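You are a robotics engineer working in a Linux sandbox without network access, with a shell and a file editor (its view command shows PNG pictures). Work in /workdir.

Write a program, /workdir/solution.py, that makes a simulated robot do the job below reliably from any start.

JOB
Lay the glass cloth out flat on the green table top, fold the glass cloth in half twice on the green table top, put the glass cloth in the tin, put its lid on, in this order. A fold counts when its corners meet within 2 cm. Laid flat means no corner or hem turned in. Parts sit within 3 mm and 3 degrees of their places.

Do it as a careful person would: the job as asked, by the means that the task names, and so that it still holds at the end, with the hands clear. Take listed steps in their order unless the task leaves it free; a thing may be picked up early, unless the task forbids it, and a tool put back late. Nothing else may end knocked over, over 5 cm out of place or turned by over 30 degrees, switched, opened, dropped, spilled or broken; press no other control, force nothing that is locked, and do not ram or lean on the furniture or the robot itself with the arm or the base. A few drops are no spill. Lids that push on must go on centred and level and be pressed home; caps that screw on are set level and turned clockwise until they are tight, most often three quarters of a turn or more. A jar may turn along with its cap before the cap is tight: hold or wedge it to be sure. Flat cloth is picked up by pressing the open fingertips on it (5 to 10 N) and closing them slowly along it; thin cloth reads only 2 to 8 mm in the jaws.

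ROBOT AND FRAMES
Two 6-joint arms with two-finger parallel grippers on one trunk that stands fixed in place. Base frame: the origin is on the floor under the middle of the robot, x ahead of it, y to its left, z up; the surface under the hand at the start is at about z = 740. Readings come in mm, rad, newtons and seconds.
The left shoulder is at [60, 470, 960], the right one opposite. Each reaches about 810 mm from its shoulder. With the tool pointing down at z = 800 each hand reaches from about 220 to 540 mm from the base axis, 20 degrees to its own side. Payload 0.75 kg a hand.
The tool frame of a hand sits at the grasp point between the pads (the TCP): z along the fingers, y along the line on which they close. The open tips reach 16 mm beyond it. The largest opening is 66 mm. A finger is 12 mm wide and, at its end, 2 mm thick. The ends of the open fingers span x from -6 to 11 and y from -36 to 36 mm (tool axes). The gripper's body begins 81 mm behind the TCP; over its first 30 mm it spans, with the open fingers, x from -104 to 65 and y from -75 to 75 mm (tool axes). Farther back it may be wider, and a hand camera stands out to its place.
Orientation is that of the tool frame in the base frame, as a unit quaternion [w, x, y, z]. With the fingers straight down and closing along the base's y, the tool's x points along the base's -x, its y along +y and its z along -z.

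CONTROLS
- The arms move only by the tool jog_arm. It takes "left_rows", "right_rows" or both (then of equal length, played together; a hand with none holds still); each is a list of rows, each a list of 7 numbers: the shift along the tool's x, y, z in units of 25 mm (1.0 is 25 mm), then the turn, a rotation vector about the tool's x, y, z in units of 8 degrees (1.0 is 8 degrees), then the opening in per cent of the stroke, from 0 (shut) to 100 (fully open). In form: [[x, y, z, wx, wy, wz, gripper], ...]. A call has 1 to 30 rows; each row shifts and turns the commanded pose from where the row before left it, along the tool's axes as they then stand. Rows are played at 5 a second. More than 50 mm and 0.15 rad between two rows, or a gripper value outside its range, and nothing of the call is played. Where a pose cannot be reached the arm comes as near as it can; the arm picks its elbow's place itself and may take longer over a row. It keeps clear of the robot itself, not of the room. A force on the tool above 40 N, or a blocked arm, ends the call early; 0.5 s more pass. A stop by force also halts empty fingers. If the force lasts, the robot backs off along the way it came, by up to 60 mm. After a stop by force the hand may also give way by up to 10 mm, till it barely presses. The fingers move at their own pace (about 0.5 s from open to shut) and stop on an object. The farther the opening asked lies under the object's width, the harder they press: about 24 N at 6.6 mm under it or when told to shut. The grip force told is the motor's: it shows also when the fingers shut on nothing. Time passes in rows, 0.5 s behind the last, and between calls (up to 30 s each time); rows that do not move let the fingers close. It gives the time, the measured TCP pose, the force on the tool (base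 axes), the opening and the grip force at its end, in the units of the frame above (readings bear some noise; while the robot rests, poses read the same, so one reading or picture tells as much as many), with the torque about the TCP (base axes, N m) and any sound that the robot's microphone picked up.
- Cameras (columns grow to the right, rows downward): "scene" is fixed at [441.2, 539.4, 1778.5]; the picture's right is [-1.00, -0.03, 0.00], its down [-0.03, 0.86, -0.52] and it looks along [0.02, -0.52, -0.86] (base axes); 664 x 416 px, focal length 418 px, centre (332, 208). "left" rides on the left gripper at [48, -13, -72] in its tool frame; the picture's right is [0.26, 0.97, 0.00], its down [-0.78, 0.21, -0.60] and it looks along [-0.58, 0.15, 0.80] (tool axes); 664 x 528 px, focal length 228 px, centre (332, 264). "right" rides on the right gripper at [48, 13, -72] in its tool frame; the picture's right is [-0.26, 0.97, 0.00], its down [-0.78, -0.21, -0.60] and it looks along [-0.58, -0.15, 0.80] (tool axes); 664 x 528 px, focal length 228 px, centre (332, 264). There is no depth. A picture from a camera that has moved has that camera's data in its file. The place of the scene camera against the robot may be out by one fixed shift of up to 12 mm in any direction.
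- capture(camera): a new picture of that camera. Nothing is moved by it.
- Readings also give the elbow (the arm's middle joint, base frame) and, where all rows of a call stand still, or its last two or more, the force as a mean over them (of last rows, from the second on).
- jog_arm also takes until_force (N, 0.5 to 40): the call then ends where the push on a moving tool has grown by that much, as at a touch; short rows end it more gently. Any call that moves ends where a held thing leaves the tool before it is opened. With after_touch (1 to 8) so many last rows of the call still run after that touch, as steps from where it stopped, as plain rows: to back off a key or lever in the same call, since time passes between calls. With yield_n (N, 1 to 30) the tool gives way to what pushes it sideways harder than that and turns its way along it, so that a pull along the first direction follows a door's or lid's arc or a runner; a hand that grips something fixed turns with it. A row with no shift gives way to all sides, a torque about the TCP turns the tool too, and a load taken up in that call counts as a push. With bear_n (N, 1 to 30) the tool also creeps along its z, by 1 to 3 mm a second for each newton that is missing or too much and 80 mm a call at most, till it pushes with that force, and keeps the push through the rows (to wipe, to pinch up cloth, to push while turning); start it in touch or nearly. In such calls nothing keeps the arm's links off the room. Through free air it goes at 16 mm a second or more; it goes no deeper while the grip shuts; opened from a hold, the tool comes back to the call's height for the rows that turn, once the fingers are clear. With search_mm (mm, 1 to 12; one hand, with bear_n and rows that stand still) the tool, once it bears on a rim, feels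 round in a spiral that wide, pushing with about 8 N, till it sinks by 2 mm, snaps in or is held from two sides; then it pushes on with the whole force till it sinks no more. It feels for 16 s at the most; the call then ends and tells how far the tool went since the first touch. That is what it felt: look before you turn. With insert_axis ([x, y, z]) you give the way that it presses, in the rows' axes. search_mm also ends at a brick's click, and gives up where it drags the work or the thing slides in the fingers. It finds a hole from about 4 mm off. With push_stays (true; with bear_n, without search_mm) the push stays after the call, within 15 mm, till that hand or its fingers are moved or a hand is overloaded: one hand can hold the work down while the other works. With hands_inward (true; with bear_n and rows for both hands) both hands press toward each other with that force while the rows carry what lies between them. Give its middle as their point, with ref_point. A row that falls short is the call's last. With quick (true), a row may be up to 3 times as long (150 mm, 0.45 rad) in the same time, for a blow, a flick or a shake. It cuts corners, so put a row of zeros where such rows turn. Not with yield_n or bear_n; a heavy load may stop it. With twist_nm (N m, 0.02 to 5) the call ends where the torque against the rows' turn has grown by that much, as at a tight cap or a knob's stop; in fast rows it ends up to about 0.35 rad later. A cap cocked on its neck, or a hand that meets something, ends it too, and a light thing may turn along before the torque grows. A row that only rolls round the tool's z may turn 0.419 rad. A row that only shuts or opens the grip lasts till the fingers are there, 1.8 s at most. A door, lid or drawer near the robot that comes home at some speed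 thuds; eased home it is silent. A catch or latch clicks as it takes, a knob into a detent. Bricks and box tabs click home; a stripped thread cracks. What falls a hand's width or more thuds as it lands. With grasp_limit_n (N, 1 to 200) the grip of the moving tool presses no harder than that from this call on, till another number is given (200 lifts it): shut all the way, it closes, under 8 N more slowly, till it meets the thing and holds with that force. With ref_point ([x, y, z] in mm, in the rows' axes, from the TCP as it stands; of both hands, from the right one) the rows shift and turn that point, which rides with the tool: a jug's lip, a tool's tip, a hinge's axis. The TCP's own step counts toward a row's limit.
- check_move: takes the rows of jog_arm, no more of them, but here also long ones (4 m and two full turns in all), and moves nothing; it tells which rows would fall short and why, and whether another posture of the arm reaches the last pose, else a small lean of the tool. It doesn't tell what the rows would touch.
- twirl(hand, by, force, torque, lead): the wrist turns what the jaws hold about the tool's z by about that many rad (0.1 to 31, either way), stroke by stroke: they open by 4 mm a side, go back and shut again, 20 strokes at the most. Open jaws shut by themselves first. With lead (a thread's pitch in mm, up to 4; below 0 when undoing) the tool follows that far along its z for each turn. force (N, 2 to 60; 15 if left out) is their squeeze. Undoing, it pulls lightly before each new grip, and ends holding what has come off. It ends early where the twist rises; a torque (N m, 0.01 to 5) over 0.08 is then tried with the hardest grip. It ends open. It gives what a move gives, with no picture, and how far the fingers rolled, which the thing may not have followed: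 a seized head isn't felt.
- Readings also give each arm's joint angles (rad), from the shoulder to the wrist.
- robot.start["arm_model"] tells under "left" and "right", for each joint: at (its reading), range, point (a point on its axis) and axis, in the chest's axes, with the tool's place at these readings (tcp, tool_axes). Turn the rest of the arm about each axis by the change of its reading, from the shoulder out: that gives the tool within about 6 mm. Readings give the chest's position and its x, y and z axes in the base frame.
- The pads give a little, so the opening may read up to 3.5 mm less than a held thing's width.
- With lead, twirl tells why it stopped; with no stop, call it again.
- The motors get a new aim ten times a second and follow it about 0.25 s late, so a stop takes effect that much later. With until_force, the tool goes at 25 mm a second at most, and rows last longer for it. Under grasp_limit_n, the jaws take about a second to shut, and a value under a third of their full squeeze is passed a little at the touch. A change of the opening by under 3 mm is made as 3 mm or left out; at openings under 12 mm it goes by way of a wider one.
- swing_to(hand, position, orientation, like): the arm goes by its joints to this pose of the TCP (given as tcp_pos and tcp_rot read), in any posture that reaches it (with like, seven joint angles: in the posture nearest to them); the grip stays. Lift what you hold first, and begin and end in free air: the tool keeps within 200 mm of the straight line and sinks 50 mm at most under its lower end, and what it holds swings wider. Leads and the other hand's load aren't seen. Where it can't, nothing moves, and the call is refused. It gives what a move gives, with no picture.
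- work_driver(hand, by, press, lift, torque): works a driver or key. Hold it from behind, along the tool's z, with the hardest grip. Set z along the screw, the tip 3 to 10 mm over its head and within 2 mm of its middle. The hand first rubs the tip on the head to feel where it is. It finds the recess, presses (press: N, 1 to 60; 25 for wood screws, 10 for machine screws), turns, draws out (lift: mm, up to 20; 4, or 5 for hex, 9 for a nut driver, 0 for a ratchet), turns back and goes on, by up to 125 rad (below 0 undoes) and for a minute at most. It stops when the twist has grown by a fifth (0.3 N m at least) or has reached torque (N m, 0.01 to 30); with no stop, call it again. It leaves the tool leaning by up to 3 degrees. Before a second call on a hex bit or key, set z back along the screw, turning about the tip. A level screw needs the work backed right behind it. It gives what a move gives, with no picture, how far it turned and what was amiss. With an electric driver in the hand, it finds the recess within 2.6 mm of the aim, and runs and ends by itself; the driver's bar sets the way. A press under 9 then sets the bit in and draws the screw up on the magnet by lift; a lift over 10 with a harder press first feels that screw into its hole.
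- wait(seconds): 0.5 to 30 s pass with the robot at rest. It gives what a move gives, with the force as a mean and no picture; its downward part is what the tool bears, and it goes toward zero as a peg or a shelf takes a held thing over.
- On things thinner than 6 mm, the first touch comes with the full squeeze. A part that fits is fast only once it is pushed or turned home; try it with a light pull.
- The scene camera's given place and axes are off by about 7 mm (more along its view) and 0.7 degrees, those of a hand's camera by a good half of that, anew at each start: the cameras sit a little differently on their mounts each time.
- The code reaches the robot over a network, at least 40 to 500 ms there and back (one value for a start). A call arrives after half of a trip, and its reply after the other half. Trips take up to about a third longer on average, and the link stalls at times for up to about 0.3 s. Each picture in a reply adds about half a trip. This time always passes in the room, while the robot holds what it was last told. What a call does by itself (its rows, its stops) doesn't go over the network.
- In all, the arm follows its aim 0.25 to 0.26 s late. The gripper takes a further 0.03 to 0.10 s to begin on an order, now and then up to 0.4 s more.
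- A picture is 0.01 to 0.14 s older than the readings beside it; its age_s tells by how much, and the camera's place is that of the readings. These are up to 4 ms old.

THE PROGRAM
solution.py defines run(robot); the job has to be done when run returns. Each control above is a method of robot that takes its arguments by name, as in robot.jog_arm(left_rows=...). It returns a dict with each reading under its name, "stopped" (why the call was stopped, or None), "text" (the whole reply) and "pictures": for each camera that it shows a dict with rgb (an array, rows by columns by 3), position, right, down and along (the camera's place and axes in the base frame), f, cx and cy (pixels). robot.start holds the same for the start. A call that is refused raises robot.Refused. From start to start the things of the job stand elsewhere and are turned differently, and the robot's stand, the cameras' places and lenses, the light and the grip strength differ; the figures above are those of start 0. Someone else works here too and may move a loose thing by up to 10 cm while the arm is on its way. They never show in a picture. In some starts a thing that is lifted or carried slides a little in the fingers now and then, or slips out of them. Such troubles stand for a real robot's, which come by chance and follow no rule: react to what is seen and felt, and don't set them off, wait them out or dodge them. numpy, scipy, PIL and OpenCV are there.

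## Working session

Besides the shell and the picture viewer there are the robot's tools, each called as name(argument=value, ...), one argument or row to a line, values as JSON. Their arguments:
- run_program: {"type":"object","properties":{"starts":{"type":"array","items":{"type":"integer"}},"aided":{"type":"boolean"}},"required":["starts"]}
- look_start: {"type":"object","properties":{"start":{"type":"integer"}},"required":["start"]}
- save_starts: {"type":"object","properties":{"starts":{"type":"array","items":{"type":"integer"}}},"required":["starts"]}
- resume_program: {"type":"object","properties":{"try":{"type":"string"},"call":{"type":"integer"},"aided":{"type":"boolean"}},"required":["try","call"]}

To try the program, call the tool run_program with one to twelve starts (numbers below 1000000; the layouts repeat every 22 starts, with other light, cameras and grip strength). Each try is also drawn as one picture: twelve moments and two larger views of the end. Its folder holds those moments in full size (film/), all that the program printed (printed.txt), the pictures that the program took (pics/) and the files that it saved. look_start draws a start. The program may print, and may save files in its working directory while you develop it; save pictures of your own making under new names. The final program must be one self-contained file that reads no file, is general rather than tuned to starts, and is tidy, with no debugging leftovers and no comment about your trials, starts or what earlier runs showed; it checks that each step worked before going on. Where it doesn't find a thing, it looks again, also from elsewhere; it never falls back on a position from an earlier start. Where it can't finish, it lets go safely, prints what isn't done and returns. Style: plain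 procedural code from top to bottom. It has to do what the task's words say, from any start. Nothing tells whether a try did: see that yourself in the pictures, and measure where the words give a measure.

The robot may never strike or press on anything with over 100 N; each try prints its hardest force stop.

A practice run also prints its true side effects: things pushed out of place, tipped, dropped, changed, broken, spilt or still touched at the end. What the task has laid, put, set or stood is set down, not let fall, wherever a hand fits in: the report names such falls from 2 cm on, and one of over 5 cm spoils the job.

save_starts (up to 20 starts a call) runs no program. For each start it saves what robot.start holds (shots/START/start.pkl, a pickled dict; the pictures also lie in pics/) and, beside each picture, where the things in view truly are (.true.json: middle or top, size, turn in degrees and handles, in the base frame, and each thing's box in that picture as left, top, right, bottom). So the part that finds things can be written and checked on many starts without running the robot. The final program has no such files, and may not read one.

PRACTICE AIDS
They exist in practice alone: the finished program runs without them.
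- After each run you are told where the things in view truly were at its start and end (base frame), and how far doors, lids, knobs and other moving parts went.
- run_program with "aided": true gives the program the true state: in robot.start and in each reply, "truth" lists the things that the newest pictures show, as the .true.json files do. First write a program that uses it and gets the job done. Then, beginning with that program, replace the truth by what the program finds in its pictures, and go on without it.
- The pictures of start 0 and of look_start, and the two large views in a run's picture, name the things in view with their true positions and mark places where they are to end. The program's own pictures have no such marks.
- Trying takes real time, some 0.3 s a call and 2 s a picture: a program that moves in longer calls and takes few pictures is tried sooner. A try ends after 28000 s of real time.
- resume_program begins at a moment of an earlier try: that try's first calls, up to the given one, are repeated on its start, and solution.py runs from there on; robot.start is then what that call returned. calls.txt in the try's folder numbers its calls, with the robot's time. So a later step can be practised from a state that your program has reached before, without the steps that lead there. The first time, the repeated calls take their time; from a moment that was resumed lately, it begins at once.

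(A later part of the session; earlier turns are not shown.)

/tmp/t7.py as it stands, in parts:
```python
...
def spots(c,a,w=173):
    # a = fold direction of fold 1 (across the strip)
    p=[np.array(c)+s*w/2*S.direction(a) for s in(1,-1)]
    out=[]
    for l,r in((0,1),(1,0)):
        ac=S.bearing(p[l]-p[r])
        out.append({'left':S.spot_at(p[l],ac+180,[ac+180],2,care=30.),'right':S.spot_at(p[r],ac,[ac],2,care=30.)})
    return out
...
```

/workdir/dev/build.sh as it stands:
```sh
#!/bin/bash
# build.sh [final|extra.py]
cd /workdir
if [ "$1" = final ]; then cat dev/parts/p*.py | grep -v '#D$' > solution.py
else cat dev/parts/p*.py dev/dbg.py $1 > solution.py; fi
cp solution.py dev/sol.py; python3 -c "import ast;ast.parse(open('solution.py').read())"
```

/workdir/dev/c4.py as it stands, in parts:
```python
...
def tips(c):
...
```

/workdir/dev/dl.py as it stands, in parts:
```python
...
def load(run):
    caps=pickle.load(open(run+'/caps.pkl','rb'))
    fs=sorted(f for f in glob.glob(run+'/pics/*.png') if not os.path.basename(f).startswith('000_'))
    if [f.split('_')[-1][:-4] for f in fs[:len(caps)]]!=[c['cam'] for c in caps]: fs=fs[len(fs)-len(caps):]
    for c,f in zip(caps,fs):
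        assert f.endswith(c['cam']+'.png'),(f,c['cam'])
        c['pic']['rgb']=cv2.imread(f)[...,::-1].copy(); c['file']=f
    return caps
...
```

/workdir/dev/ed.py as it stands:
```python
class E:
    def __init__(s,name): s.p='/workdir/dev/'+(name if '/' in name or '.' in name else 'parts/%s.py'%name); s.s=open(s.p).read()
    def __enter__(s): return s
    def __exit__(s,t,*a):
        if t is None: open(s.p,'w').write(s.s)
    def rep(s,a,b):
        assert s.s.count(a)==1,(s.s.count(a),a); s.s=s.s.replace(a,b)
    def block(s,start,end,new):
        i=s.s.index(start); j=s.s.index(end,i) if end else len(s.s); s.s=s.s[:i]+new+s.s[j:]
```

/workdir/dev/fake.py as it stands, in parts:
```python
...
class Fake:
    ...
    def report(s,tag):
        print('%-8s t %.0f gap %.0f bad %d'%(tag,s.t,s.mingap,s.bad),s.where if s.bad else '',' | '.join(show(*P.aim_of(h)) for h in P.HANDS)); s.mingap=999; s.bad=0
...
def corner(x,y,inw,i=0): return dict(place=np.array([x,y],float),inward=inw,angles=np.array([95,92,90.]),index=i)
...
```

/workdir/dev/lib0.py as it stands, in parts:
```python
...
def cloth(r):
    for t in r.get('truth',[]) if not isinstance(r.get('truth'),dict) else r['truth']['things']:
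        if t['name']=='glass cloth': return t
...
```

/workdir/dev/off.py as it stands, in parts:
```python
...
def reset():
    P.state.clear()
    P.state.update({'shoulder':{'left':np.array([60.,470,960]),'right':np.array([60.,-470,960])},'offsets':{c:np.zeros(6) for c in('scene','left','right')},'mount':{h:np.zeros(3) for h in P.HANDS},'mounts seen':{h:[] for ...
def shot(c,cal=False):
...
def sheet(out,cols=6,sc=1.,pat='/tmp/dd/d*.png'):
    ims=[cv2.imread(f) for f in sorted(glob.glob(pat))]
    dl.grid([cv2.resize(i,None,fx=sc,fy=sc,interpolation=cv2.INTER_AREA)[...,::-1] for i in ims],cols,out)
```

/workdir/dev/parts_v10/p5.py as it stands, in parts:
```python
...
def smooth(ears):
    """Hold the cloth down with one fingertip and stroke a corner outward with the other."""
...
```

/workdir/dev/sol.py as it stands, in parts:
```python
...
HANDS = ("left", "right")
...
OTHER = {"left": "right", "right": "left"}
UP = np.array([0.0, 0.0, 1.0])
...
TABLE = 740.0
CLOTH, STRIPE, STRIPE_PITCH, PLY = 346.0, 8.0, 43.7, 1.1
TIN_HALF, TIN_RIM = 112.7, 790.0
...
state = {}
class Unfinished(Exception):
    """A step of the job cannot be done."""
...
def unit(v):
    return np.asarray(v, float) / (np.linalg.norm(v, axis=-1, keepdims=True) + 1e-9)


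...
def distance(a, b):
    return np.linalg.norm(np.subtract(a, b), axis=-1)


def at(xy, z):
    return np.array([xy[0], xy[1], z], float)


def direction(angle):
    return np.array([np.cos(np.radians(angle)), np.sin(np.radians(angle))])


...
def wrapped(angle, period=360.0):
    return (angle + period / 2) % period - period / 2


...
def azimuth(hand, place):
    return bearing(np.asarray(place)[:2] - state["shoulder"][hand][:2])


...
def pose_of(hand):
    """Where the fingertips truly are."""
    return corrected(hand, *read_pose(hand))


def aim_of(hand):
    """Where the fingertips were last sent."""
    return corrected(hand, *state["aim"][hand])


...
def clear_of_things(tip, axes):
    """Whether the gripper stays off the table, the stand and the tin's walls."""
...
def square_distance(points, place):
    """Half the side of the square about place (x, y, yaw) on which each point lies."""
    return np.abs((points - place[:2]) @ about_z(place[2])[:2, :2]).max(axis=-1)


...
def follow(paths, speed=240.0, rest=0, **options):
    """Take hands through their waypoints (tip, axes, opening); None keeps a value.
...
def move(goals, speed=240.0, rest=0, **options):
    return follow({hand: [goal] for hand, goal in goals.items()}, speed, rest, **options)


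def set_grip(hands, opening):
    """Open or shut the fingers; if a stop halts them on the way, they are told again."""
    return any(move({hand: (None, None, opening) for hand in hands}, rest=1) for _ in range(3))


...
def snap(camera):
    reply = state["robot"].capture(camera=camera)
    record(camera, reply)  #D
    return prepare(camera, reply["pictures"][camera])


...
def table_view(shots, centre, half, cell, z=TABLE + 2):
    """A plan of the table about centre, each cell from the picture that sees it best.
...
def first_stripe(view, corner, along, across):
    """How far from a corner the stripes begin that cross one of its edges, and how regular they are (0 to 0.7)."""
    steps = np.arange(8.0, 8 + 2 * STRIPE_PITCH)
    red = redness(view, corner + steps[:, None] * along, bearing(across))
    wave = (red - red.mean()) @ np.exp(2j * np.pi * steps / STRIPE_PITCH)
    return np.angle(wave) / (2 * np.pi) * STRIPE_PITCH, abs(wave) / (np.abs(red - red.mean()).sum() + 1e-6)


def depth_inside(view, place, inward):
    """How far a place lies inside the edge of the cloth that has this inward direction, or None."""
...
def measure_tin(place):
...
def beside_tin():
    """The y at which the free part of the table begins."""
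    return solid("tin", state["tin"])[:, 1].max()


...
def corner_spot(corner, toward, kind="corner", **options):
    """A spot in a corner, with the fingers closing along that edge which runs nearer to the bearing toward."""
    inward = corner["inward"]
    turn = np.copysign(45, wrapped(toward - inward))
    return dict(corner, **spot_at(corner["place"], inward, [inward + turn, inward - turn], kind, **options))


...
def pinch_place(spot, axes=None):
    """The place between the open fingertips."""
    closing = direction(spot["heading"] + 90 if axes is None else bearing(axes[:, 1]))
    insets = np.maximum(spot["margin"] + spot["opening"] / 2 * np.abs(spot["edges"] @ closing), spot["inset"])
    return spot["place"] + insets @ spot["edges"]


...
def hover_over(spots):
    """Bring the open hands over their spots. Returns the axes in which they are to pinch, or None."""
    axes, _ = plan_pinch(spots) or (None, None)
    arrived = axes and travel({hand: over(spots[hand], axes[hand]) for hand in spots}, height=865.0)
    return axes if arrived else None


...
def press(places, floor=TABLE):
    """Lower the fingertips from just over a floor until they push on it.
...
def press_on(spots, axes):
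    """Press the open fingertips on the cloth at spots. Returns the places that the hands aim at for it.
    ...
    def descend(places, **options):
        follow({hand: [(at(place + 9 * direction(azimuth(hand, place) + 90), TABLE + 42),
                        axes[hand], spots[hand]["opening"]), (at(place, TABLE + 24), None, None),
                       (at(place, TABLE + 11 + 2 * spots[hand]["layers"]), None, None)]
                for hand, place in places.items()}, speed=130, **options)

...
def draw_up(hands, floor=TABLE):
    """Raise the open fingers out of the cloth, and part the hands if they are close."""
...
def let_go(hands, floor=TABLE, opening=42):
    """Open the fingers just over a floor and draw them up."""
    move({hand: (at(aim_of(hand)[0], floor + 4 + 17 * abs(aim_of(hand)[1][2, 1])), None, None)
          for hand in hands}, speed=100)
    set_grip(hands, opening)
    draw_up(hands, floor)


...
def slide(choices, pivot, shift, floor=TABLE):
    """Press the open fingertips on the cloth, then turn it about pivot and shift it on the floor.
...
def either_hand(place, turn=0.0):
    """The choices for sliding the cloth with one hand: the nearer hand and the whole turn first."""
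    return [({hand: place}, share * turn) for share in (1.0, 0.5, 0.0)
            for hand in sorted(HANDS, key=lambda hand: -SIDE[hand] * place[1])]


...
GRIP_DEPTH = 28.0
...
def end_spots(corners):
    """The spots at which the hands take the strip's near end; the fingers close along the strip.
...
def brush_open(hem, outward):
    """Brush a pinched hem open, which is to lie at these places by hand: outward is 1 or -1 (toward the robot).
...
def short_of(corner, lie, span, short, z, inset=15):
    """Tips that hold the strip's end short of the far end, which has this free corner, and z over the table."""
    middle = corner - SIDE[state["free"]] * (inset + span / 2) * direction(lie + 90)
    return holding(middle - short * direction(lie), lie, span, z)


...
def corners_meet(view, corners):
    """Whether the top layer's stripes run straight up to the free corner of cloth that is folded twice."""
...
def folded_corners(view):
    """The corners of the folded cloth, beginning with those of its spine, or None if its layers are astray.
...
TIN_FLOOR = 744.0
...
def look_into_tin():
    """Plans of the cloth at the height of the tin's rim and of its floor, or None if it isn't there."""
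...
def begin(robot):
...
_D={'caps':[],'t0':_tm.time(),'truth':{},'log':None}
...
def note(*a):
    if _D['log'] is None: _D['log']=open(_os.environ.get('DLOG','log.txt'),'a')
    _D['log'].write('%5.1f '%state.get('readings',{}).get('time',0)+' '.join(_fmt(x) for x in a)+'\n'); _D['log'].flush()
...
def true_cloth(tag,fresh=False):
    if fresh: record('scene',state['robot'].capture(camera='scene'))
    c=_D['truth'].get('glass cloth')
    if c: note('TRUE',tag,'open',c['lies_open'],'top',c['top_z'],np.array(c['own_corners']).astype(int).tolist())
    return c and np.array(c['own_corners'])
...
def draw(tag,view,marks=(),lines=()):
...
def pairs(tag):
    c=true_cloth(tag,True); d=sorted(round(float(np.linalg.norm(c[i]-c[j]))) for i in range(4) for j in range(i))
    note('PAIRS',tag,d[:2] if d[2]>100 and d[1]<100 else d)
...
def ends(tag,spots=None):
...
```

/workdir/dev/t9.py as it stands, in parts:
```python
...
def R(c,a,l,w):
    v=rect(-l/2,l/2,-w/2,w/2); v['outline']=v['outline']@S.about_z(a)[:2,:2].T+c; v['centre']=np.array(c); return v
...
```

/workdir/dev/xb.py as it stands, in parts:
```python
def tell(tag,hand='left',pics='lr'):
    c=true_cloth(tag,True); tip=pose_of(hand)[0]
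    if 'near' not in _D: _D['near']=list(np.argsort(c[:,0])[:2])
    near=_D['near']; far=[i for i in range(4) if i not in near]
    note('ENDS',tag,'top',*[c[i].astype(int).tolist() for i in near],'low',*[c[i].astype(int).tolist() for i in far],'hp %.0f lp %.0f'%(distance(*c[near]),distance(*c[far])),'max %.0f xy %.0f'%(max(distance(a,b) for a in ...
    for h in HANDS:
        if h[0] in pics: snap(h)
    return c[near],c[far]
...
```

```bash
cd /workdir; cat > /tmp/ed1.py <<'E'
from ed import E
with E('p1') as e:
    e.rep('''    (56, 27, -64), (68, 27, -80), (20, 75, -81), (-20, 75, -81),
    (-104, 25, -81), (-132, 25, -105), (18, 54, -40), (-18, 54, -40))], float)''',
'''    (56, 27, -64), (68, 27, -80), (44, 51, -80), (20, 75, -81), (-20, 75, -81), (-62, 50, -81),
    (-104, 25, -81), (-132, 25, -105), (37, 40, -55), (18, 54, -40), (-18, 54, -40))], float)''')
    e.rep('TIN_HALF, TIN_RIM = 112.7, 790.0','TIN_HALF, TIN_FLOOR, TIN_RIM = 112.7, 744.0, 790.0')
    e.rep('''def least_tilt(''','''def floor_at(place):
    """The height of what cloth at this place lies on."""
    return TIN_FLOOR if square_distance(np.asarray(place)[:2], state["tin"]) < TIN_HALF else TABLE


def least_tilt(''')
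with E('p2') as e:
    e.rep('''    """Sort the pixels into green table, blue tinware and white or red cloth."""''',
          '''    """Sort the pixels into green table, blue tinware and white or red cloth.

    The tin's pale lining is told from cloth by a narrower margin, which holds only in the tin.
    """''')
    e.rep('''    red = log[..., 0] - log[..., 1]
''','''    shot["lining"] = (blue > blue0 - 0.025) & (smooth[..., 2] > 0.4 * light)
    red = log[..., 0] - log[..., 1]
''')
with E('p3') as e:
    e.rep('''        masks = shot["white"], shot["green"] | (tinware > 0)
''','''        lining = shot["lining"] & (floor_at(centre) > TABLE)
        masks = shot["white"] & ~lining, shot["green"] | lining | (tinware > 0)
''')
with E('p5') as e:
    e.rep('"pad": (4, 66.0, -9.0, 0.0, 4.8, 1.0),','"pad": (4, 46.0, -13.0, 0.0, 7.0, 1.0),')
    e.rep('''"free": (2, 43.0, -14.0, (0.0, 14.0), 2.5, 8.0), "joined": (2, 43.0, -14.0, (0.0, 12.0), 0.5, 1.0)}''',
          '''"free": (2, 38.0, -14.0, (0.0, 14.0), 2.5, 8.0), "joined": (2, 38.0, -14.0, (0.0, 12.0), 0.5, 1.0),
           "hem": (3, 30.0, 5.0, (0.0, 20.0), 3.5, 8.0)}''')
    e.rep('''        drift[hand], paths[hand] = (spot["opening"] / 2 - 2) * (closing @ inward) * closing - UP, []
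''','''        drift[hand], paths[hand] = (spot["opening"] / 2 - 2) * (closing @ inward) * closing - UP, []
        if spot["kind"] == "pad":
            drift[hand] += 0.2 * max(drift[hand][:2] @ direction(azimuth(hand, tip)), 0) * UP
        last = min(24.0, spot["opening"] + spot["margin"] - 5)
''')
    e.rep('''opening = spot["opening"] * (1 - share) + 24 * share''','''opening = spot["opening"] * (1 - share) + last * share''')
    e.rep('max(opening, 28) - 1)','max(opening, last + 4) - 1)')
    e.rep('''    depth = depth_inside(table_view([snap(hand)], tip, 70, 0.7), tip, inward) if spot["dip"] else None
''','''    depth = None
    if spot["dip"]:
        depth = depth_inside(table_view([snap(hand)], tip, 70, 0.7, floor_at(tip) + 2), tip, inward)
''')
    e.rep('''        follow({hand: [(at(place + 9 * direction(azimuth(hand, place) + 90), TABLE + 42),
                        axes[hand], spots[hand]["opening"]), (at(place, TABLE + 24), None, None),
                       (at(place, TABLE + 11 + 2 * spots[hand]["layers"]), None, None)]''',
'''        follow({hand: [(at(place + 9 * direction(azimuth(hand, place) + 90), floor + 42),
                        axes[hand], spots[hand]["opening"]), (at(place, floor + 24), None, None),
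                       (at(place, floor + 11 + 2 * spots[hand]["layers"]), None, None)]''')
    e.rep('''    descend(aims)
''','''    floor = min(map(floor_at, aims.values()))
    descend(aims)
''')
    e.rep('press(astray, TABLE + 4 * any(','press(astray, floor + 4 * any(')
    e.rep('''    move({hand: (at(tips[hand] + 38 * unit(tips[hand] - tips[OTHER[hand]]), TABLE + 8), None, None)
          for hand in HANDS}, speed=70)
''','''    goals = {}
    for hand, tip in tips.items():
        way = [at(tip + length * unit(tip - tips[OTHER[hand]]), TABLE + 8) for length in (38, 26, 14, 0)]
        goals[hand] = next((end for end in way if clear_of_things(end, aim_of(hand)[1])), way[-1]), None, None
    move(goals, speed=70)
''')
    e.rep('"""Let go of a hem and brush its corners outward."""','"""Let go of a hem and brush its corners outward, as far as there is room."""')
with E('p6') as e:
    e.rep('def end_spots(corners):','def end_spots(view, corners):')
    e.rep('''    It is noted which hand gets the corner at which the layers lie free of each other.
''','''    It is noted which hand gets the corner at which the layers lie free of each other,
    how long the strip is and how far from this end its stripes begin.
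''')
    e.rep('''    return {hand: free if hand == state["free"] else joined for hand in HANDS}''',
'''    state["length"] = np.mean([distance(one["place"], other["place"]) for one, other in zip(near, far)])
    state["first stripe"] = first_stripe(view, joined["place"], *joined["edges"])[0]
    note("strip", state["length"], state["first stripe"], first_stripe(view, free["place"], *free["edges"]), first_stripe(view, free["place"], *free["edges"][::-1]))  #D
    return {hand: free if hand == state["free"] else joined for hand in HANDS}''')
    e.rep('''    One finger of each hand holds the cloth down; the other skims over the hem and then presses it flat.
''','''    One finger of each hand holds the cloth down; the other skims over the hem and then presses it flat.
    Returns how far beyond its place the hem is seen at the free corner, or None.
''')
    e.rep('''        note("stroke", hand, depth)  #D
''','''        beyond[hand] = depth and depth + (place - hem[hand][:2]) @ way[:2]
        note("stroke", hand, depth, beyond[hand])  #D
''')
    e.rep('''    level = cv2.Rodrigues(np.radians(6.5) * np.cross(UP, way))[0]
''','''    level, beyond = cv2.Rodrigues(np.radians(6.5) * np.cross(UP, way))[0], {}
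''')
    e.rep('''    ends("brushed")  #D
    draw_up(HANDS)
''','''    ends("brushed")  #D
    draw_up(HANDS)
    return beyond[state["free"]]
''')
    e.rep('''    goals = short_of(*end, span, GRIP_DEPTH, 15)
    trail = (aim_of(free)[0] - pose_of(free)[0]) * [1, 1, 0]
    move({hand: (goals[hand] + trail, None, None) for hand in HANDS}, speed=50, rest=1)
''','''    goals = short_of(*end, span, GRIP_DEPTH, 17)
    trail = {hand: aim_of(hand)[0] - pose_of(hand)[0] for hand in HANDS}
    move({hand: (goals[hand] + at(trail[free], trail[hand][2]), None, None) for hand in HANDS}, speed=50, rest=1)
''')
    e.rep('''    brush_open(short_of(*end, span - 4, 0, 0, inset=17), 1)
''','''    state["overshoot"] = brush_open(short_of(*end, span - 4, 0, 0, inset=17), 1) or 0.0
''')
    e.block('def corners_meet(','def folded_corners(','''def free_corner(corners):
    """The corner of cloth folded twice at which its own four corners lie."""
    return corners[3 if state["free"] == "left" else 2]


def top_layer_offset(view, corners):
    """How far the top layer ends short of the free corner, lengthwise and sideways, as its stripes tell.

    It is endless if they don't run straight up to that corner.
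    """
    spot = corner_spot(free_corner(corners), state["spine"])
    stripes = [first_stripe(view, spot["place"], *edges) for edges in (spot["edges"], spot["edges"][::-1])]
    note("stripes", stripes, state["first stripe"], state["overshoot"], "L", corners[3 if state["free"] == "left" else 1]["side"], state["length"])  #D
    starts, regularity = np.transpose(stripes)
    offset = wrapped(starts - [state["first stripe"], -1.5] - 12, STRIPE_PITCH) + 12
    return offset if regularity.min() > 0.45 else np.full(2, np.inf)


def even_up(corners, step):
    """Stroke the top layer out by step toward the hem that shows beyond it, which the outer finger holds down."""
    spot = dict(corner_spot(free_corner(corners), state["spine"], "hem", care=5.0), opening=step + 11)
    for hand in sorted(HANDS, key=lambda hand: distance(state["shoulder"][hand][:2], spot["place"])):
        axes = hover_over({hand: spot})
        if axes:
            pairs("JOG0" if floor_at(spot["place"]) == TABLE else "TJOG0")  #D
            set_grip([hand], spot["opening"])
            press_on({hand: spot}, axes)
            tip, outward = aim_of(hand)[0], -at(spot["edges"][0], 0)
            count = int(np.ceil((step - 2) / 4.5))
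            follow({hand: [(tip + stroke / 2 * outward, None, spot["opening"] - stroke)
                           for stroke in np.linspace(0, step - 2, count + 1)[1:]]}, rest=3)
            snap(hand); pairs("JOGGED")  #D
            draw_up([hand], floor_at(spot["place"]))
            pairs("JOG1" if floor_at(spot["place"]) == TABLE else "TJOG1")  #D
            return


''')
    e.rep('''    return corners if state["folds"] == 1 or corners_meet(view, corners) else None''','''    return corners''')
with E('p7') as e:
    e.rep('TIN_FLOOR = 744.0\n\n\n','')
    e.rep('''    end = CLOTH / 4 - 0.55 * (spot["margin"] + spot["opening"])
''','''    end = CLOTH / 4 - 6
''')
    e.rep('let_go(["right"], TIN_FLOOR + 6, 30)','let_go(["right"], TIN_FLOOR + 6, 26)')
    e.rep('''    for _ in range(4):
        views, tin = look_into_tin(), state["tin"]
        if not views:
            break
        outline''','''    for attempt in range(5):
        views, tin = look_into_tin(), state["tin"]
        if not views:
            break
        outline''')
    e.rep('''        if off_centre.max() < TIN_HALF - 2:
            return bool(folded_corners(views[1]))
        if off_centre.max() > TIN_HALF + 45:
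            break
        outward = unit(outline[off_centre > TIN_HALF - 3].mean(axis=0) - tin[:2])
        pull = min(off_centre.max() - TIN_HALF + 30, 70)
        slide(either_hand(tin[:2] + pull / 2 * outward), tin[:2], -pull * outward, TIN_FLOOR)
''','''        if off_centre.max() < TIN_HALF - 2:
            corners = folded_corners(views[1])
            offset = top_layer_offset(views[1], corners) if corners else [np.inf]
            note("TINOFFSET", offset)  #D
            if attempt > 1 or not 12 < offset[0] < np.inf:
                return np.linalg.norm(offset) < 30
            even_up(corners, offset[0])
        elif off_centre.max() < TIN_HALF + 45:
            outward = unit(outline[off_centre > TIN_HALF - 3].mean(axis=0) - tin[:2])
            pull = min(off_centre.max() - TIN_HALF + 30, 70)
            slide(either_hand(tin[:2] + pull / 2 * outward), tin[:2], -pull * outward, TIN_FLOOR)
        else:
            break
''')
with E('p9') as e:
    e.rep('''"folds": 0, "spine": 0.0, "free": "left",''','''"folds": 0, "spine": 0.0, "free": "left", "overshoot": 0.0,''')
    e.rep('end_spots(folded)','end_spots(view, folded)')
    e.rep('''        if folded and state["folds"] == 2:
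            state["done"] = 2
''','''        if folded and state["folds"] == 2 and state["done"] < 2:
            step, aside = top_layer_offset(view, folded)
            note("OFFSET", step, aside, state["overshoot"])  #D
            if 12 < step < np.inf and tries < 3:
                even_up(folded, step)
                continue
            if np.hypot(max(step, state["overshoot"]), aside) < FOLD_GAP:
                state["done"], tries = 2, 1
            else:
                folded = None
        if folded and state["folds"] == 2:
''')
with E('p6') as e:
    e.rep('GRIP_DEPTH = 28.0\n','GRIP_DEPTH = 29.0\nFOLD_GAP = 18.0\n')
E
PYTHONPATH=dev python3 /tmp/ed1.py; dev/build.sh; cat > dev/t15.py <<'E'
import sys; sys.path.insert(0,'/workdir/dev')
from off import *
for s,t,free in ((1,387.3,'left'),(2,469.8,'left'),(3,502.9,'left'),(5,369,'right'),(6,348.8,'left'),(7,393.7,'right'),(8,349.4,'right'),(9,406.3,'left'),(10,427.5,'left'),(0,379.3,'left')):
    caps=dl.load('/workdir/runs/049_start%d'%s); reset()
    cs=[c for c in caps if c['cam']=='right' and c['read']['time']<t+.1]
    for c in cs[-4:]: sh=shot(c,True)
    P.state.update({'folds':2,'spine':-90.,'free':free,'first stripe':-4.5 if free=='left' else 1.5,'overshoot':0,'length':351})
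    vs=[P.table_view([sh],P.state['tin'],230,1.,z) for z in (790,748)]
    P.draw('t',vs[1]); c=P.folded_corners(vs[1])
    print(s,'off %.0f'%P.square_distance(vs[0]['outline'],P.state['tin']).max(),c and (np.array([k['side'] for k in c]),np.array([k['missing'] for k in c]),P.top_layer_offset(vs[1],c)))
sheet('a',5,1.)
E
python3 dev/t15.py; grep stripes /tmp/dlog.txt
```

```text
1 off 93 (array([178.1, 178.6, 180.5, 183.9]), array([ 2.9,  0.2,  0.4, 12.2]), array([9.5, 1.6]))
2 off 101 (array([175.5, 181.9, 181.3, 183.5]), array([2.5, 1.9, 7.4, 6.1]), array([10.4,  0.8]))
3 off 101 (array([178.4, 174.6, 177.1, 188.9]), array([4.5, 0.6, 0. , 5.7]), array([22.9,  2.9]))
5 off 95 (array([178.3, 183.5, 187.9, 177.5]), array([0.7, 0.9, 6.3, 5.3]), array([18.1,  3.9]))
6 off 102 (array([176.7, 177.4, 190. , 183.8]), array([-0.2,  4.3,  5.5, 11.8]), array([17.4, 17.7]))
7 off 97 (array([179.6, 179.9, 187.1, 177.1]), array([0.4, 1.6, 4. , 4.2]), array([15.8, -1.7]))
8 off 96 (array([170.5, 180. , 189.8, 181.1]), array([ 2.3, -1. ,  2.4, 12. ]), array([18.3, 10.3]))
9 off 96 (array([177.1, 176.7, 183.7, 187.3]), array([3.5, 0.5, 4.2, 7.9]), array([19. ,  5.6]))
10 off 94 (array([173.5, 187.2, 189.4, 181.5]), array([ 0.3,  2.7, 11.8, 10.6]), array([19.3,  0.9]))
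0 off 99 None
387.3 stripes ((5.0 0.63) (0.05 0.66)) -4.5 0 L 183.9 351
469.8 stripes ((5.9 0.65) (-0.74 0.66)) -4.5 0 L 183.5 351
502.9 stripes ((18.4 0.68) (1.43 0.67)) -4.5 0 L 188.9 351
369.0 stripes ((19.6 0.61) (2.39 0.69)) 1.50 0 L 183.5 351
348.8 stripes ((12.9 0.61) (16.2 0.67)) -4.5 0 L 183.8 351
393.7 stripes ((17.3 0.63) (-3.2 0.73)) 1.50 0 L 179.9 351
349.4 stripes ((19.8 0.52) (8.8 0.69)) 1.50 0 L 180.0 351
406.3 stripes ((14.5 0.66) (4.1 0.67)) -4.5 0 L 187.3 351
427.5 stripes ((14.8 0.65) (-0.57 0.61)) -4.5 0 L 181.5 351
```

View /workdir/view/a.png

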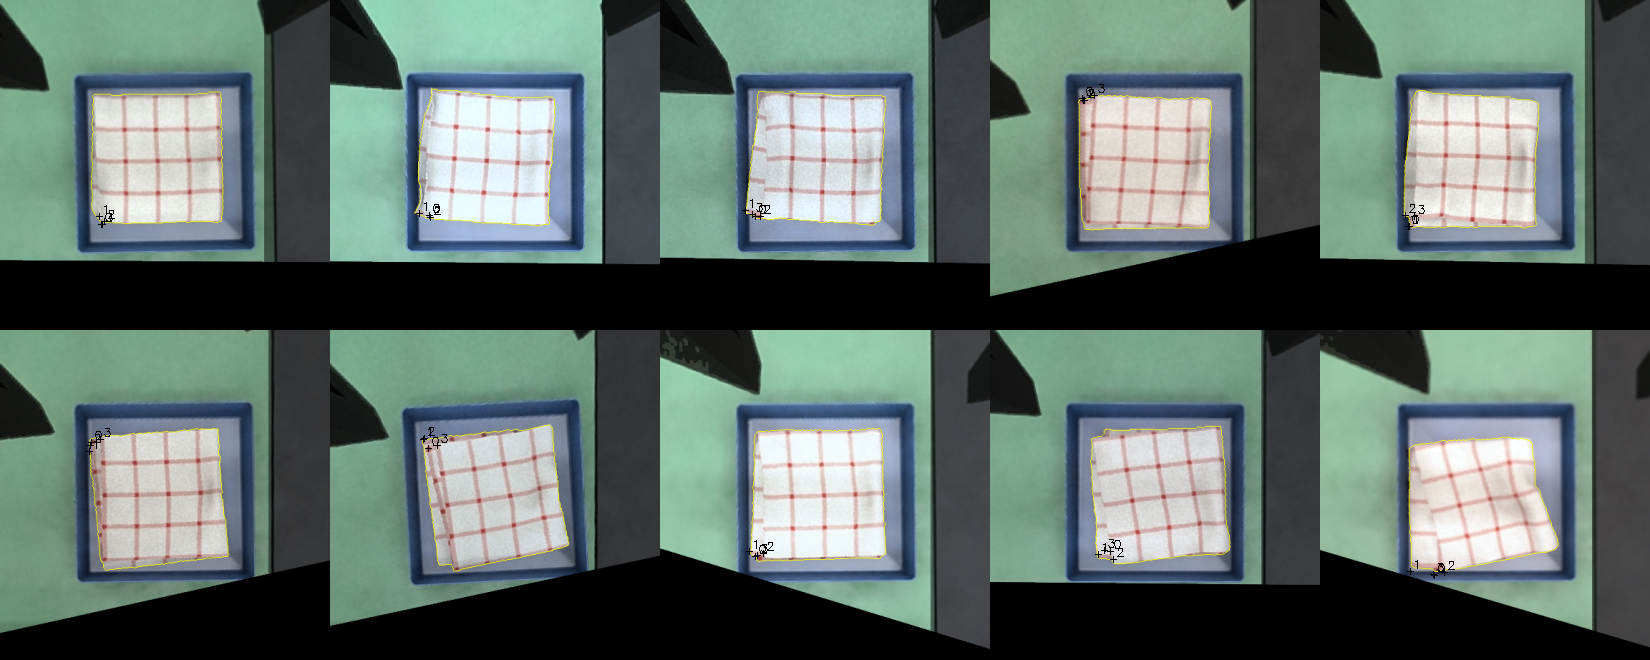

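```bash
cd /workdir; cat > /tmp/ed2.py <<'E'
from ed import E
with E('p9') as e:
    e.block('''        if folded and state["folds"] == 2 and state["done"] < 2:''','''            measure_tin(state["tin"])
''','''        if folded and state["folds"] == 2:
            step, aside = top_layer_offset(view, folded)
            note("OFFSET", step, aside, state["overshoot"])  #D
            if 12 < step < np.inf and tries < 3 and state["done"] < 2:
                even_up(folded, step)
                continue
            if np.hypot(max(step, state["overshoot"]), aside) > FOLD_GAP + 8 * (state["done"] == 2):
                folded = None
            elif state["done"] < 2:
                state["done"], tries = 2, 1
        if folded and state["folds"] == 2:
''')
E
PYTHONPATH=dev python3 /tmp/ed2.py; cat dev/t9.py | head -60; cat > dev/x29.py <<'E'

_run,_fc,_hl=run,folded_corners,hand_lid_over
def folded_corners(view):
    r=_fc(view); c=true_cloth('chk')
    d=sorted(float(np.linalg.norm((c[i]-c[j]))) for i in range(4) for j in range(i))
    in_tin=square_distance(view['centre'],state['tin'])<100
    worst=d[1] if state['folds']==1 else d[5]; note('JUDGE','tin' if in_tin else state['folds'],bool(r),worst)
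    return r
def hand_lid_over():
    if state['readings']['time']>480: raise Unfinished('debug time limit')
    return _hl()
def run(robot):
    _D['limit']=540
    _run(robot)
E
```

```text
import sys,os,time; sys.path.insert(0,'/workdir/dev')
import fake, sol as S, numpy as np
from fake import *
op,ol,oc=S.pinch,S.let_go,S.carry
V=os.environ.get('V')
def pin(spots,axes):
    f.held=4.5; op(spots,axes); f.report('pinch')
def lg(h,*a,**k):
    f.report('end'); ol(h,*a,**k)
def ca(st,sp,**k):
    p,c=S.plan_carry(st,**k); r=oc(st,sp,**k)
    if V:
        for w in zip(*p.values()): print('      ',' | '.join(show(*x[:2]) for x in w))
    if c/len(st)>110 or f.bad or f.mingap<15: f.report('c %.0f'%(c/len(st)))
    return r
S.pinch,S.let_go,S.carry=pin,lg,ca; S.measure_tin=lambda *a:None; S.pairs=S.draw=S.dump_state=S.true_thing=S.closeup=S.ends=lambda *a:None
S.note=lambda *a:print(*a) if a[0] in('lay','slide','TRIAL') else None
S._fc=getattr(S,'_fc',S.folded_corners); S.to_middle_line=lambda *a:np.zeros(2); S.table_view=lambda *a:None; S.redness=lambda *a:np.zeros(3); S.lies_bare=lambda *a:True
def R(c,a,l,w):
    v=rect(-l/2,l/2,-w/2,w/2); v['outline']=v['outline']@S.about_z(a)[:2,:2].T+c; v['centre']=np.array(c); return v
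def prep(y0):
    global f
    f=setup(y0); S.state.update(failed=[],hung=0,pulls=0,done=0,lays=0,misses=0,folds=0,spine=0.); S.state['pinched']={}; print('==',y0)
    S.find=lambda s,k,n=None,l=0:(n,); S.state['top'][0,0]=210
    S.true_cloth=lambda *a:np.array([[0,0,900],[0,0,900],[1,0,0],[1,0,0.]])
    S.far_corner=lambda y:(np.array([S.FAR_END+float(os.environ.get('DX',0)),y+S.SIDE[S.state['free']]*87]),0.)
    S.state['free']='left'; S.depth_inside=lambda *a:None; S.corners_meet=lambda *a:True
    S.state['lid']=np.array([590.,y0+370,0]); return f
if __name__=='__main__':
  for y0 in [int(a) for a in sys.argv[1:]] or (-135,-85,-35,65,165):
    prep(y0); m=S.state['middle']
    S.fold_in_half(S.middle_spots(None,S.rectangle(R([427,m],0,350,350),0))); S.park(S.HANDS)
    S.state.update(folds=1,spine=0.); v=R([368,m],0,175,350); print(bool(S._fc(v)),S.state['spine'])
    c=S.turn_strip(v); f.report('slid'); print(S.state['spine'],c)
    S.park(S.HANDS)
    sp=S.end_spots(S._fc(R(c,0,350,175))); print(S.lift_end(sp), S.fold_again()); f.report('done')
    for sp,dx in ((180.,-110),):
        S.park(S.HANDS); S.state.update(folds=2,spine=sp); v=R(c+[dx,0],0,175,175); p=S._fc(v); fa,ce=S.runway(); S.slide(S.either_hand(v['centre'],S.wrapped(fa+180-sp)),v['centre'],ce-v['centre']); f.report('padslid')
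        p=S._fc(R(ce,fa,175,175)); print(S.draw_into_tin(S.spine_spot(p,0))); f.report('tin')
```

```bash
cd /workdir; python3 - <<'E'
import sys; sys.path.insert(0,'dev')
from ed import E
with E('t9.py') as e:
    e.rep("sp=S.end_spots(S._fc(R(c,0,350,175)))","sp=S.end_spots(None,S._fc(R(c,0,350,175)))")
    e.rep("S.corners_meet=lambda *a:True","S.first_stripe=lambda *a:(0.,.6)")
    e.rep("p=S._fc(v); fa,ce=","p=S._fc(v); S.even_up(p,16.); f.report('jog'); fa,ce=")
    e.rep("f.report('tin')","f.report('tin')\n        p=S._fc(R(S.state['tin'][:2],fa,175,175)); S.even_up(p,16.); f.report('tjog')")
E
dev/build.sh; cd /tmp; python3 /workdir/dev/t9.py -135 -35 65 165 2>&1 | cut -c1-220
```

```text
== -135
pinch    t 14 gap 47 bad 0  (427 75 754) hd -90 tl -0 ro 0 | (427 -251 754) hd 90 tl -0 ro 0
end      t 23 gap 48 bad 0  (455 75 751) hd -90 tl 25 ro -30 | (455 -251 751) hd 90 tl -0 ro 30
True 0.0
slide {'left': array([368.,  12.]), 'right': array([ 368., -213.])} -90.0
slid     t 45 gap 40 bad 0  (555 -22 830) hd -54 tl 39 ro 0 | (329 -30 830) hd -34 tl -0 ro 0
-90.0 [458.  -26.4]
pinch    t 67 gap 33 bad 0  (305 46 754) hd 85 tl 0 ro -4 | (305 -102 754) hd 90 tl 28 ro -1
True True
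done     t 91 gap 36 bad 0  (399 86 830) hd 83 tl -0 ro 1 | (400 -145 830) hd 90 tl 35 ro 1
jog      t 109 gap 102 bad 0  (420 45 830) hd -90 tl -0 ro -3 | (150 -200 930) hd 70 tl -0 ro 0
slide {'right': array([348. , -26.4])} 90.0
padslid  t 125 gap 102 bad 0  (150 200 930) hd -70 tl -0 ro 0 | (407 -213 830) hd 96 tl -0 ro 0
pinch    t 142 gap 237 bad 0  (150 200 930) hd -70 tl -0 ro 0 | (410 -265 754) hd 0 tl 0 ro 12
end      t 147 gap 371 bad 0  (150 200 930) hd -70 tl -0 ro 0 | (410 -560 756) hd -0 tl -0 ro 0
True
tin      t 150 gap 546 bad 0  (150 200 930) hd -70 tl -0 ro 0 | (410 -560 840) hd -0 tl -0 ro 0
tjog     t 150 gap 999 bad 0  (150 200 930) hd -70 tl -0 ro 0 | (410 -560 840) hd -0 tl -0 ro 0
== -35
pinch    t 13 gap 48 bad 0  (427 163 754) hd -90 tl -0 ro 0 | (427 -163 754) hd 90 tl -0 ro 0
end      t 23 gap 48 bad 0  (455 163 751) hd -90 tl 5 ro -30 | (455 -163 751) hd 90 tl 5 ro 30
True 0.0
slide {'left': array([368., 100.]), 'right': array([ 368., -125.])} -90.0
slid     t 44 gap 29 bad 0  (553 5 830) hd -69 tl 36 ro 0 | (329 -5 830) hd -28 tl -0 ro 0
-90.0 [458.   0.]
pinch    t 65 gap 33 bad 0  (305 72 754) hd 85 tl 0 ro -4 | (305 -75 754) hd 90 tl 28 ro -1
True True
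done     t 90 gap 36 bad 0  (399 112 830) hd 83 tl -0 ro 1 | (399 -119 830) hd 90 tl 35 ro 1
jog      t 108 gap 110 bad 0  (420 71 830) hd -90 tl -0 ro -3 | (150 -200 930) hd 70 tl -0 ro 0
slide {'left': array([348.,   0.])} 90.0
padslid  t 120 gap 33 bad 0  (407 -104 830) hd -54 tl 30 ro 0 | (150 -200 930) hd 70 tl -0 ro 0
pinch    t 138 gap 63 bad 0  (150 200 930) hd -70 tl -0 ro 0 | (410 -165 754) hd 0 tl 0 ro 12
end      t 143 gap 292 bad 0  (150 200 930) hd -70 tl -0 ro 0 | (410 -460 756) hd -0 tl -0 ro 0
True
tin      t 147 gap 498 bad 0  (150 200 930) hd -70 tl -0 ro 0 | (410 -460 840) hd -0 tl -0 ro 0
tjog     t 163 gap 262 bad 0  (150 200 930) hd -70 tl -0 ro 0 | (336 -307 834) hd -25 tl 32 ro -3
== 65
pinch    t 13 gap 48 bad 0  (427 209 754) hd -90 tl -0 ro 0 | (427 -117 754) hd 90 tl -0 ro 0
end      t 23 gap 48 bad 0  (455 209 751) hd -90 tl 0 ro -30 | (455 -117 751) hd 90 tl 5 ro 20
True 0.0
slide {'right': array([368., -54.]), 'left': array([368., 171.])} 90.0
slid     t 45 gap 25 bad 0  (329 4 830) hd -69 tl -0 ro 0 | (555 -4 830) hd 51 tl 33 ro 0
90.0 [458.   0.]
pinch    t 66 gap 7 bad 0  (305 75 754) hd -90 tl 28 ro 1 | (305 -72 754) hd -85 tl 0 ro 4
True True
done     t 90 gap 36 bad 0  (399 119 830) hd -90 tl 35 ro -1 | (399 -112 830) hd -83 tl -0 ro -1
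jog      t 108 gap 110 bad 0  (150 200 930) hd -70 tl -0 ro 0 | (420 -71 830) hd 90 tl -0 ro 3
slide {'left': array([348.,   0.])} 90.0
padslid  t 123 gap 34 bad 0  (407 -4 830) hd -32 tl 6 ro 0 | (150 -200 930) hd 70 tl -0 ro 0
pinch    t 139 gap 104 bad 0  (150 200 930) hd -70 tl -0 ro 0 | (410 -65 754) hd 0 tl 0 ro 12
end      t 144 gap 220 bad 0  (150 200 930) hd -70 tl -0 ro 0 | (410 -360 756) hd -0 tl -0 ro 0
True
tin      t 148 gap 419 bad 0  (150 200 930) hd -70 tl -0 ro 0 | (410 -360 840) hd -0 tl -0 ro 0
tjog     t 148 gap 999 bad 0  (150 200 930) hd -70 tl -0 ro 0 | (410 -360 840) hd -0 tl -0 ro 0
== 165
pinch    t 14 gap 68 bad 0  (427 309 754) hd -90 tl -0 ro 0 | (427 -17 754) hd 90 tl 8 ro 0
end      t 23 gap 71 bad 0  (455 309 751) hd -90 tl -0 ro -30 | (455 -17 751) hd 90 tl 15 ro -0
True 0.0
slide {'left': array([368., 246.]), 'right': array([368.,  21.])} -90.0
slid     t 46 gap 31 bad 0  (554 66 830) hd -60 tl 21 ro 0 | (330 58 830) hd 18 tl 9 ro 0
-90.0 [458.   62.7]
pinch    t 67 gap 20 bad 0  (305 136 754) hd 90 tl -12 ro -4 | (305 -13 754) hd -90 tl -16 ro 1
c 8      t 83 gap 30 bad 3 ('right', array([412.2, -15.3, 775.5]), np.True_) (434 134 810) hd 90 tl -15 ro 25 | (434 -15 810) hd -90 tl -25 ro -25
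True True
done     t 93 gap 43 bad 19 ('right', array([399.2, -18. , 737.8]), np.True_) (397 177 830) hd 90 tl -15 ro 1 | (400 -58 830) hd -90 tl -25 ro -1
jog      t 110 gap 126 bad 0  (421 133 830) hd -90 tl -0 ro -3 | (150 -200 930) hd 70 tl -0 ro 0
slide {'left': array([348. ,  62.7])} 90.0
padslid  t 122 gap 101 bad 0  (407 95 830) hd -7 tl -0 ro 0 | (150 -200 930) hd 70 tl -0 ro 0
pinch    t 138 gap 114 bad 0  (150 200 930) hd -70 tl -0 ro 0 | (410 35 754) hd -0 tl 4 ro 11
end      t 143 gap 136 bad 0  (150 200 930) hd -70 tl -0 ro 0 | (410 -260 756) hd -0 tl 5 ro 0
True
tin      t 147 gap 333 bad 0  (150 200 930) hd -70 tl -0 ro 0 | (410 -260 840) hd -0 tl 5 ro 0
tjog     t 162 gap 64 bad 6 ('right', array([ 336.9, -113.4,  734.8]), np.True_) (150 200 930) hd -70 tl -0 ro 0 | (337 -110 834) hd -25 tl 32 ro -3
```

```bash
cd /workdir; python3 - <<'E'
import sys; sys.path.insert(0,'dev')
from ed import E
with E('p5') as e:
    e.rep('''        tips[hand] = at(pinch_place(spot), TABLE)
''','''        tips[hand] = at(pinch_place(spot), floor_at(spot["place"]) + 2 * spot["layers"] - 2)
''')
with E('p6') as e:
    e.rep('beside_tin() + 130','beside_tin() + 172')
E
dev/build.sh; cd /tmp; python3 /workdir/dev/t9.py -135 -35 65 165 2>&1 | cut -c1-220 | grep -E "==|tjog|pinch|done|^c |slid"
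```

```text
== -135
pinch    t 14 gap 47 bad 0  (427 75 754) hd -90 tl -0 ro 0 | (427 -251 754) hd 90 tl -0 ro 0
slide {'left': array([368.,  12.]), 'right': array([ 368., -213.])} -90.0
slid     t 45 gap 40 bad 0  (555 -22 830) hd -54 tl 39 ro 0 | (329 -30 830) hd -34 tl -0 ro 0
pinch    t 67 gap 33 bad 0  (305 46 754) hd 85 tl 0 ro -4 | (305 -102 754) hd 90 tl 28 ro -1
done     t 91 gap 36 bad 0  (399 86 830) hd 83 tl -0 ro 1 | (400 -145 830) hd 90 tl 35 ro 1
slide {'right': array([348. , -26.4])} 90.0
padslid  t 125 gap 102 bad 0  (150 200 930) hd -70 tl -0 ro 0 | (407 -213 830) hd 96 tl -0 ro 0
pinch    t 142 gap 237 bad 0  (150 200 930) hd -70 tl -0 ro 0 | (410 -265 754) hd 0 tl 0 ro 12
tjog     t 167 gap 423 bad 0  (150 200 930) hd -70 tl -0 ro 0 | (335 -405 834) hd -0 tl -0 ro -3
== -35
pinch    t 13 gap 48 bad 0  (427 163 754) hd -90 tl -0 ro 0 | (427 -163 754) hd 90 tl -0 ro 0
slide {'left': array([368., 100.]), 'right': array([ 368., -125.])} -90.0
slid     t 44 gap 29 bad 0  (553 5 830) hd -69 tl 36 ro 0 | (329 -5 830) hd -28 tl -0 ro 0
pinch    t 65 gap 33 bad 0  (305 72 754) hd 85 tl 0 ro -4 | (305 -75 754) hd 90 tl 28 ro -1
done     t 90 gap 36 bad 0  (399 112 830) hd 83 tl -0 ro 1 | (399 -119 830) hd 90 tl 35 ro 1
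slide {'left': array([348.,   0.])} 90.0
padslid  t 120 gap 33 bad 0  (407 -104 830) hd -54 tl 30 ro 0 | (150 -200 930) hd 70 tl -0 ro 0
pinch    t 138 gap 63 bad 0  (150 200 930) hd -70 tl -0 ro 0 | (410 -165 754) hd 0 tl 0 ro 12
tjog     t 163 gap 332 bad 5 ('right', array([ 335.6, -313.1,  736.7]), np.True_) (150 200 930) hd -70 tl -0 ro 0 | (336 -308 834) hd -0 tl -0 ro -3
== 65
pinch    t 13 gap 48 bad 0  (427 209 754) hd -90 tl -0 ro 0 | (427 -117 754) hd 90 tl -0 ro 0
slide {'right': array([368., -54.]), 'left': array([368., 171.])} 90.0
slid     t 45 gap 54 bad 0  (329 9 830) hd 51 tl -0 ro 0 | (555 1 830) hd 51 tl 33 ro 0
pinch    t 67 gap 33 bad 0  (305 80 754) hd -90 tl 28 ro 1 | (305 -67 754) hd -85 tl 0 ro 4
done     t 91 gap 36 bad 0  (399 124 830) hd -90 tl 35 ro -1 | (399 -108 830) hd -83 tl -0 ro -1
slide {'left': array([348. ,   4.7])} 90.0
padslid  t 124 gap 36 bad 0  (407 -4 830) hd -32 tl 6 ro 0 | (150 -200 930) hd 70 tl -0 ro 0
pinch    t 140 gap 104 bad 0  (150 200 930) hd -70 tl -0 ro 0 | (410 -65 754) hd 0 tl 0 ro 12
tjog     t 162 gap 323 bad 5 ('right', array([ 471.3, -213.1,  737.9]), np.True_) (150 200 930) hd -70 tl -0 ro 0 | (471 -208 834) hd 0 tl -0 ro -3
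== 165
pinch    t 14 gap 68 bad 0  (427 309 754) hd -90 tl -0 ro 0 | (427 -17 754) hd 90 tl 8 ro 0
slide {'left': array([368., 246.]), 'right': array([368.,  21.])} -90.0
slid     t 46 gap 34 bad 0  (554 108 830) hd -38 tl 12 ro 0 | (330 100 830) hd 39 tl 21 ro 0
pinch    t 67 gap 24 bad 16 ('right', array([302.7,  24.2, 735.9]), np.True_) (305 178 754) hd 90 tl -0 ro -4 | (305 29 754) hd 90 tl 24 ro -1
c 10     t 83 gap 27 bad 2 ('right', array([405. ,  26.7, 757. ]), np.True_) (434 176 810) hd 90 tl 0 ro 25 | (434 27 810) hd 90 tl 30 ro 15
done     t 93 gap 41 bad 18 ('right', array([399. ,  23.4, 736.7]), np.True_) (398 218 830) hd 90 tl -10 ro 1 | (399 -17 830) hd 90 tl 30 ro 1
slide {'left': array([348. , 104.7])} 90.0
padslid  t 125 gap 123 bad 0  (406 96 830) hd -5 tl -0 ro 0 | (150 -200 930) hd 70 tl -0 ro 0
pinch    t 142 gap 114 bad 0  (150 200 930) hd -70 tl -0 ro 0 | (410 35 754) hd -0 tl 4 ro 11
tjog     t 165 gap 174 bad 11 ('right', array([ 336.9, -112.9,  734.8]), np.True_) (150 200 930) hd -70 tl -0 ro 0 | (337 -111 834) hd -0 tl 0 ro -3
```

```bash
cd /workdir; cp -r dev/parts dev/parts_v16; dev/build.sh dev/x29.py
```

```text
(no output)
```

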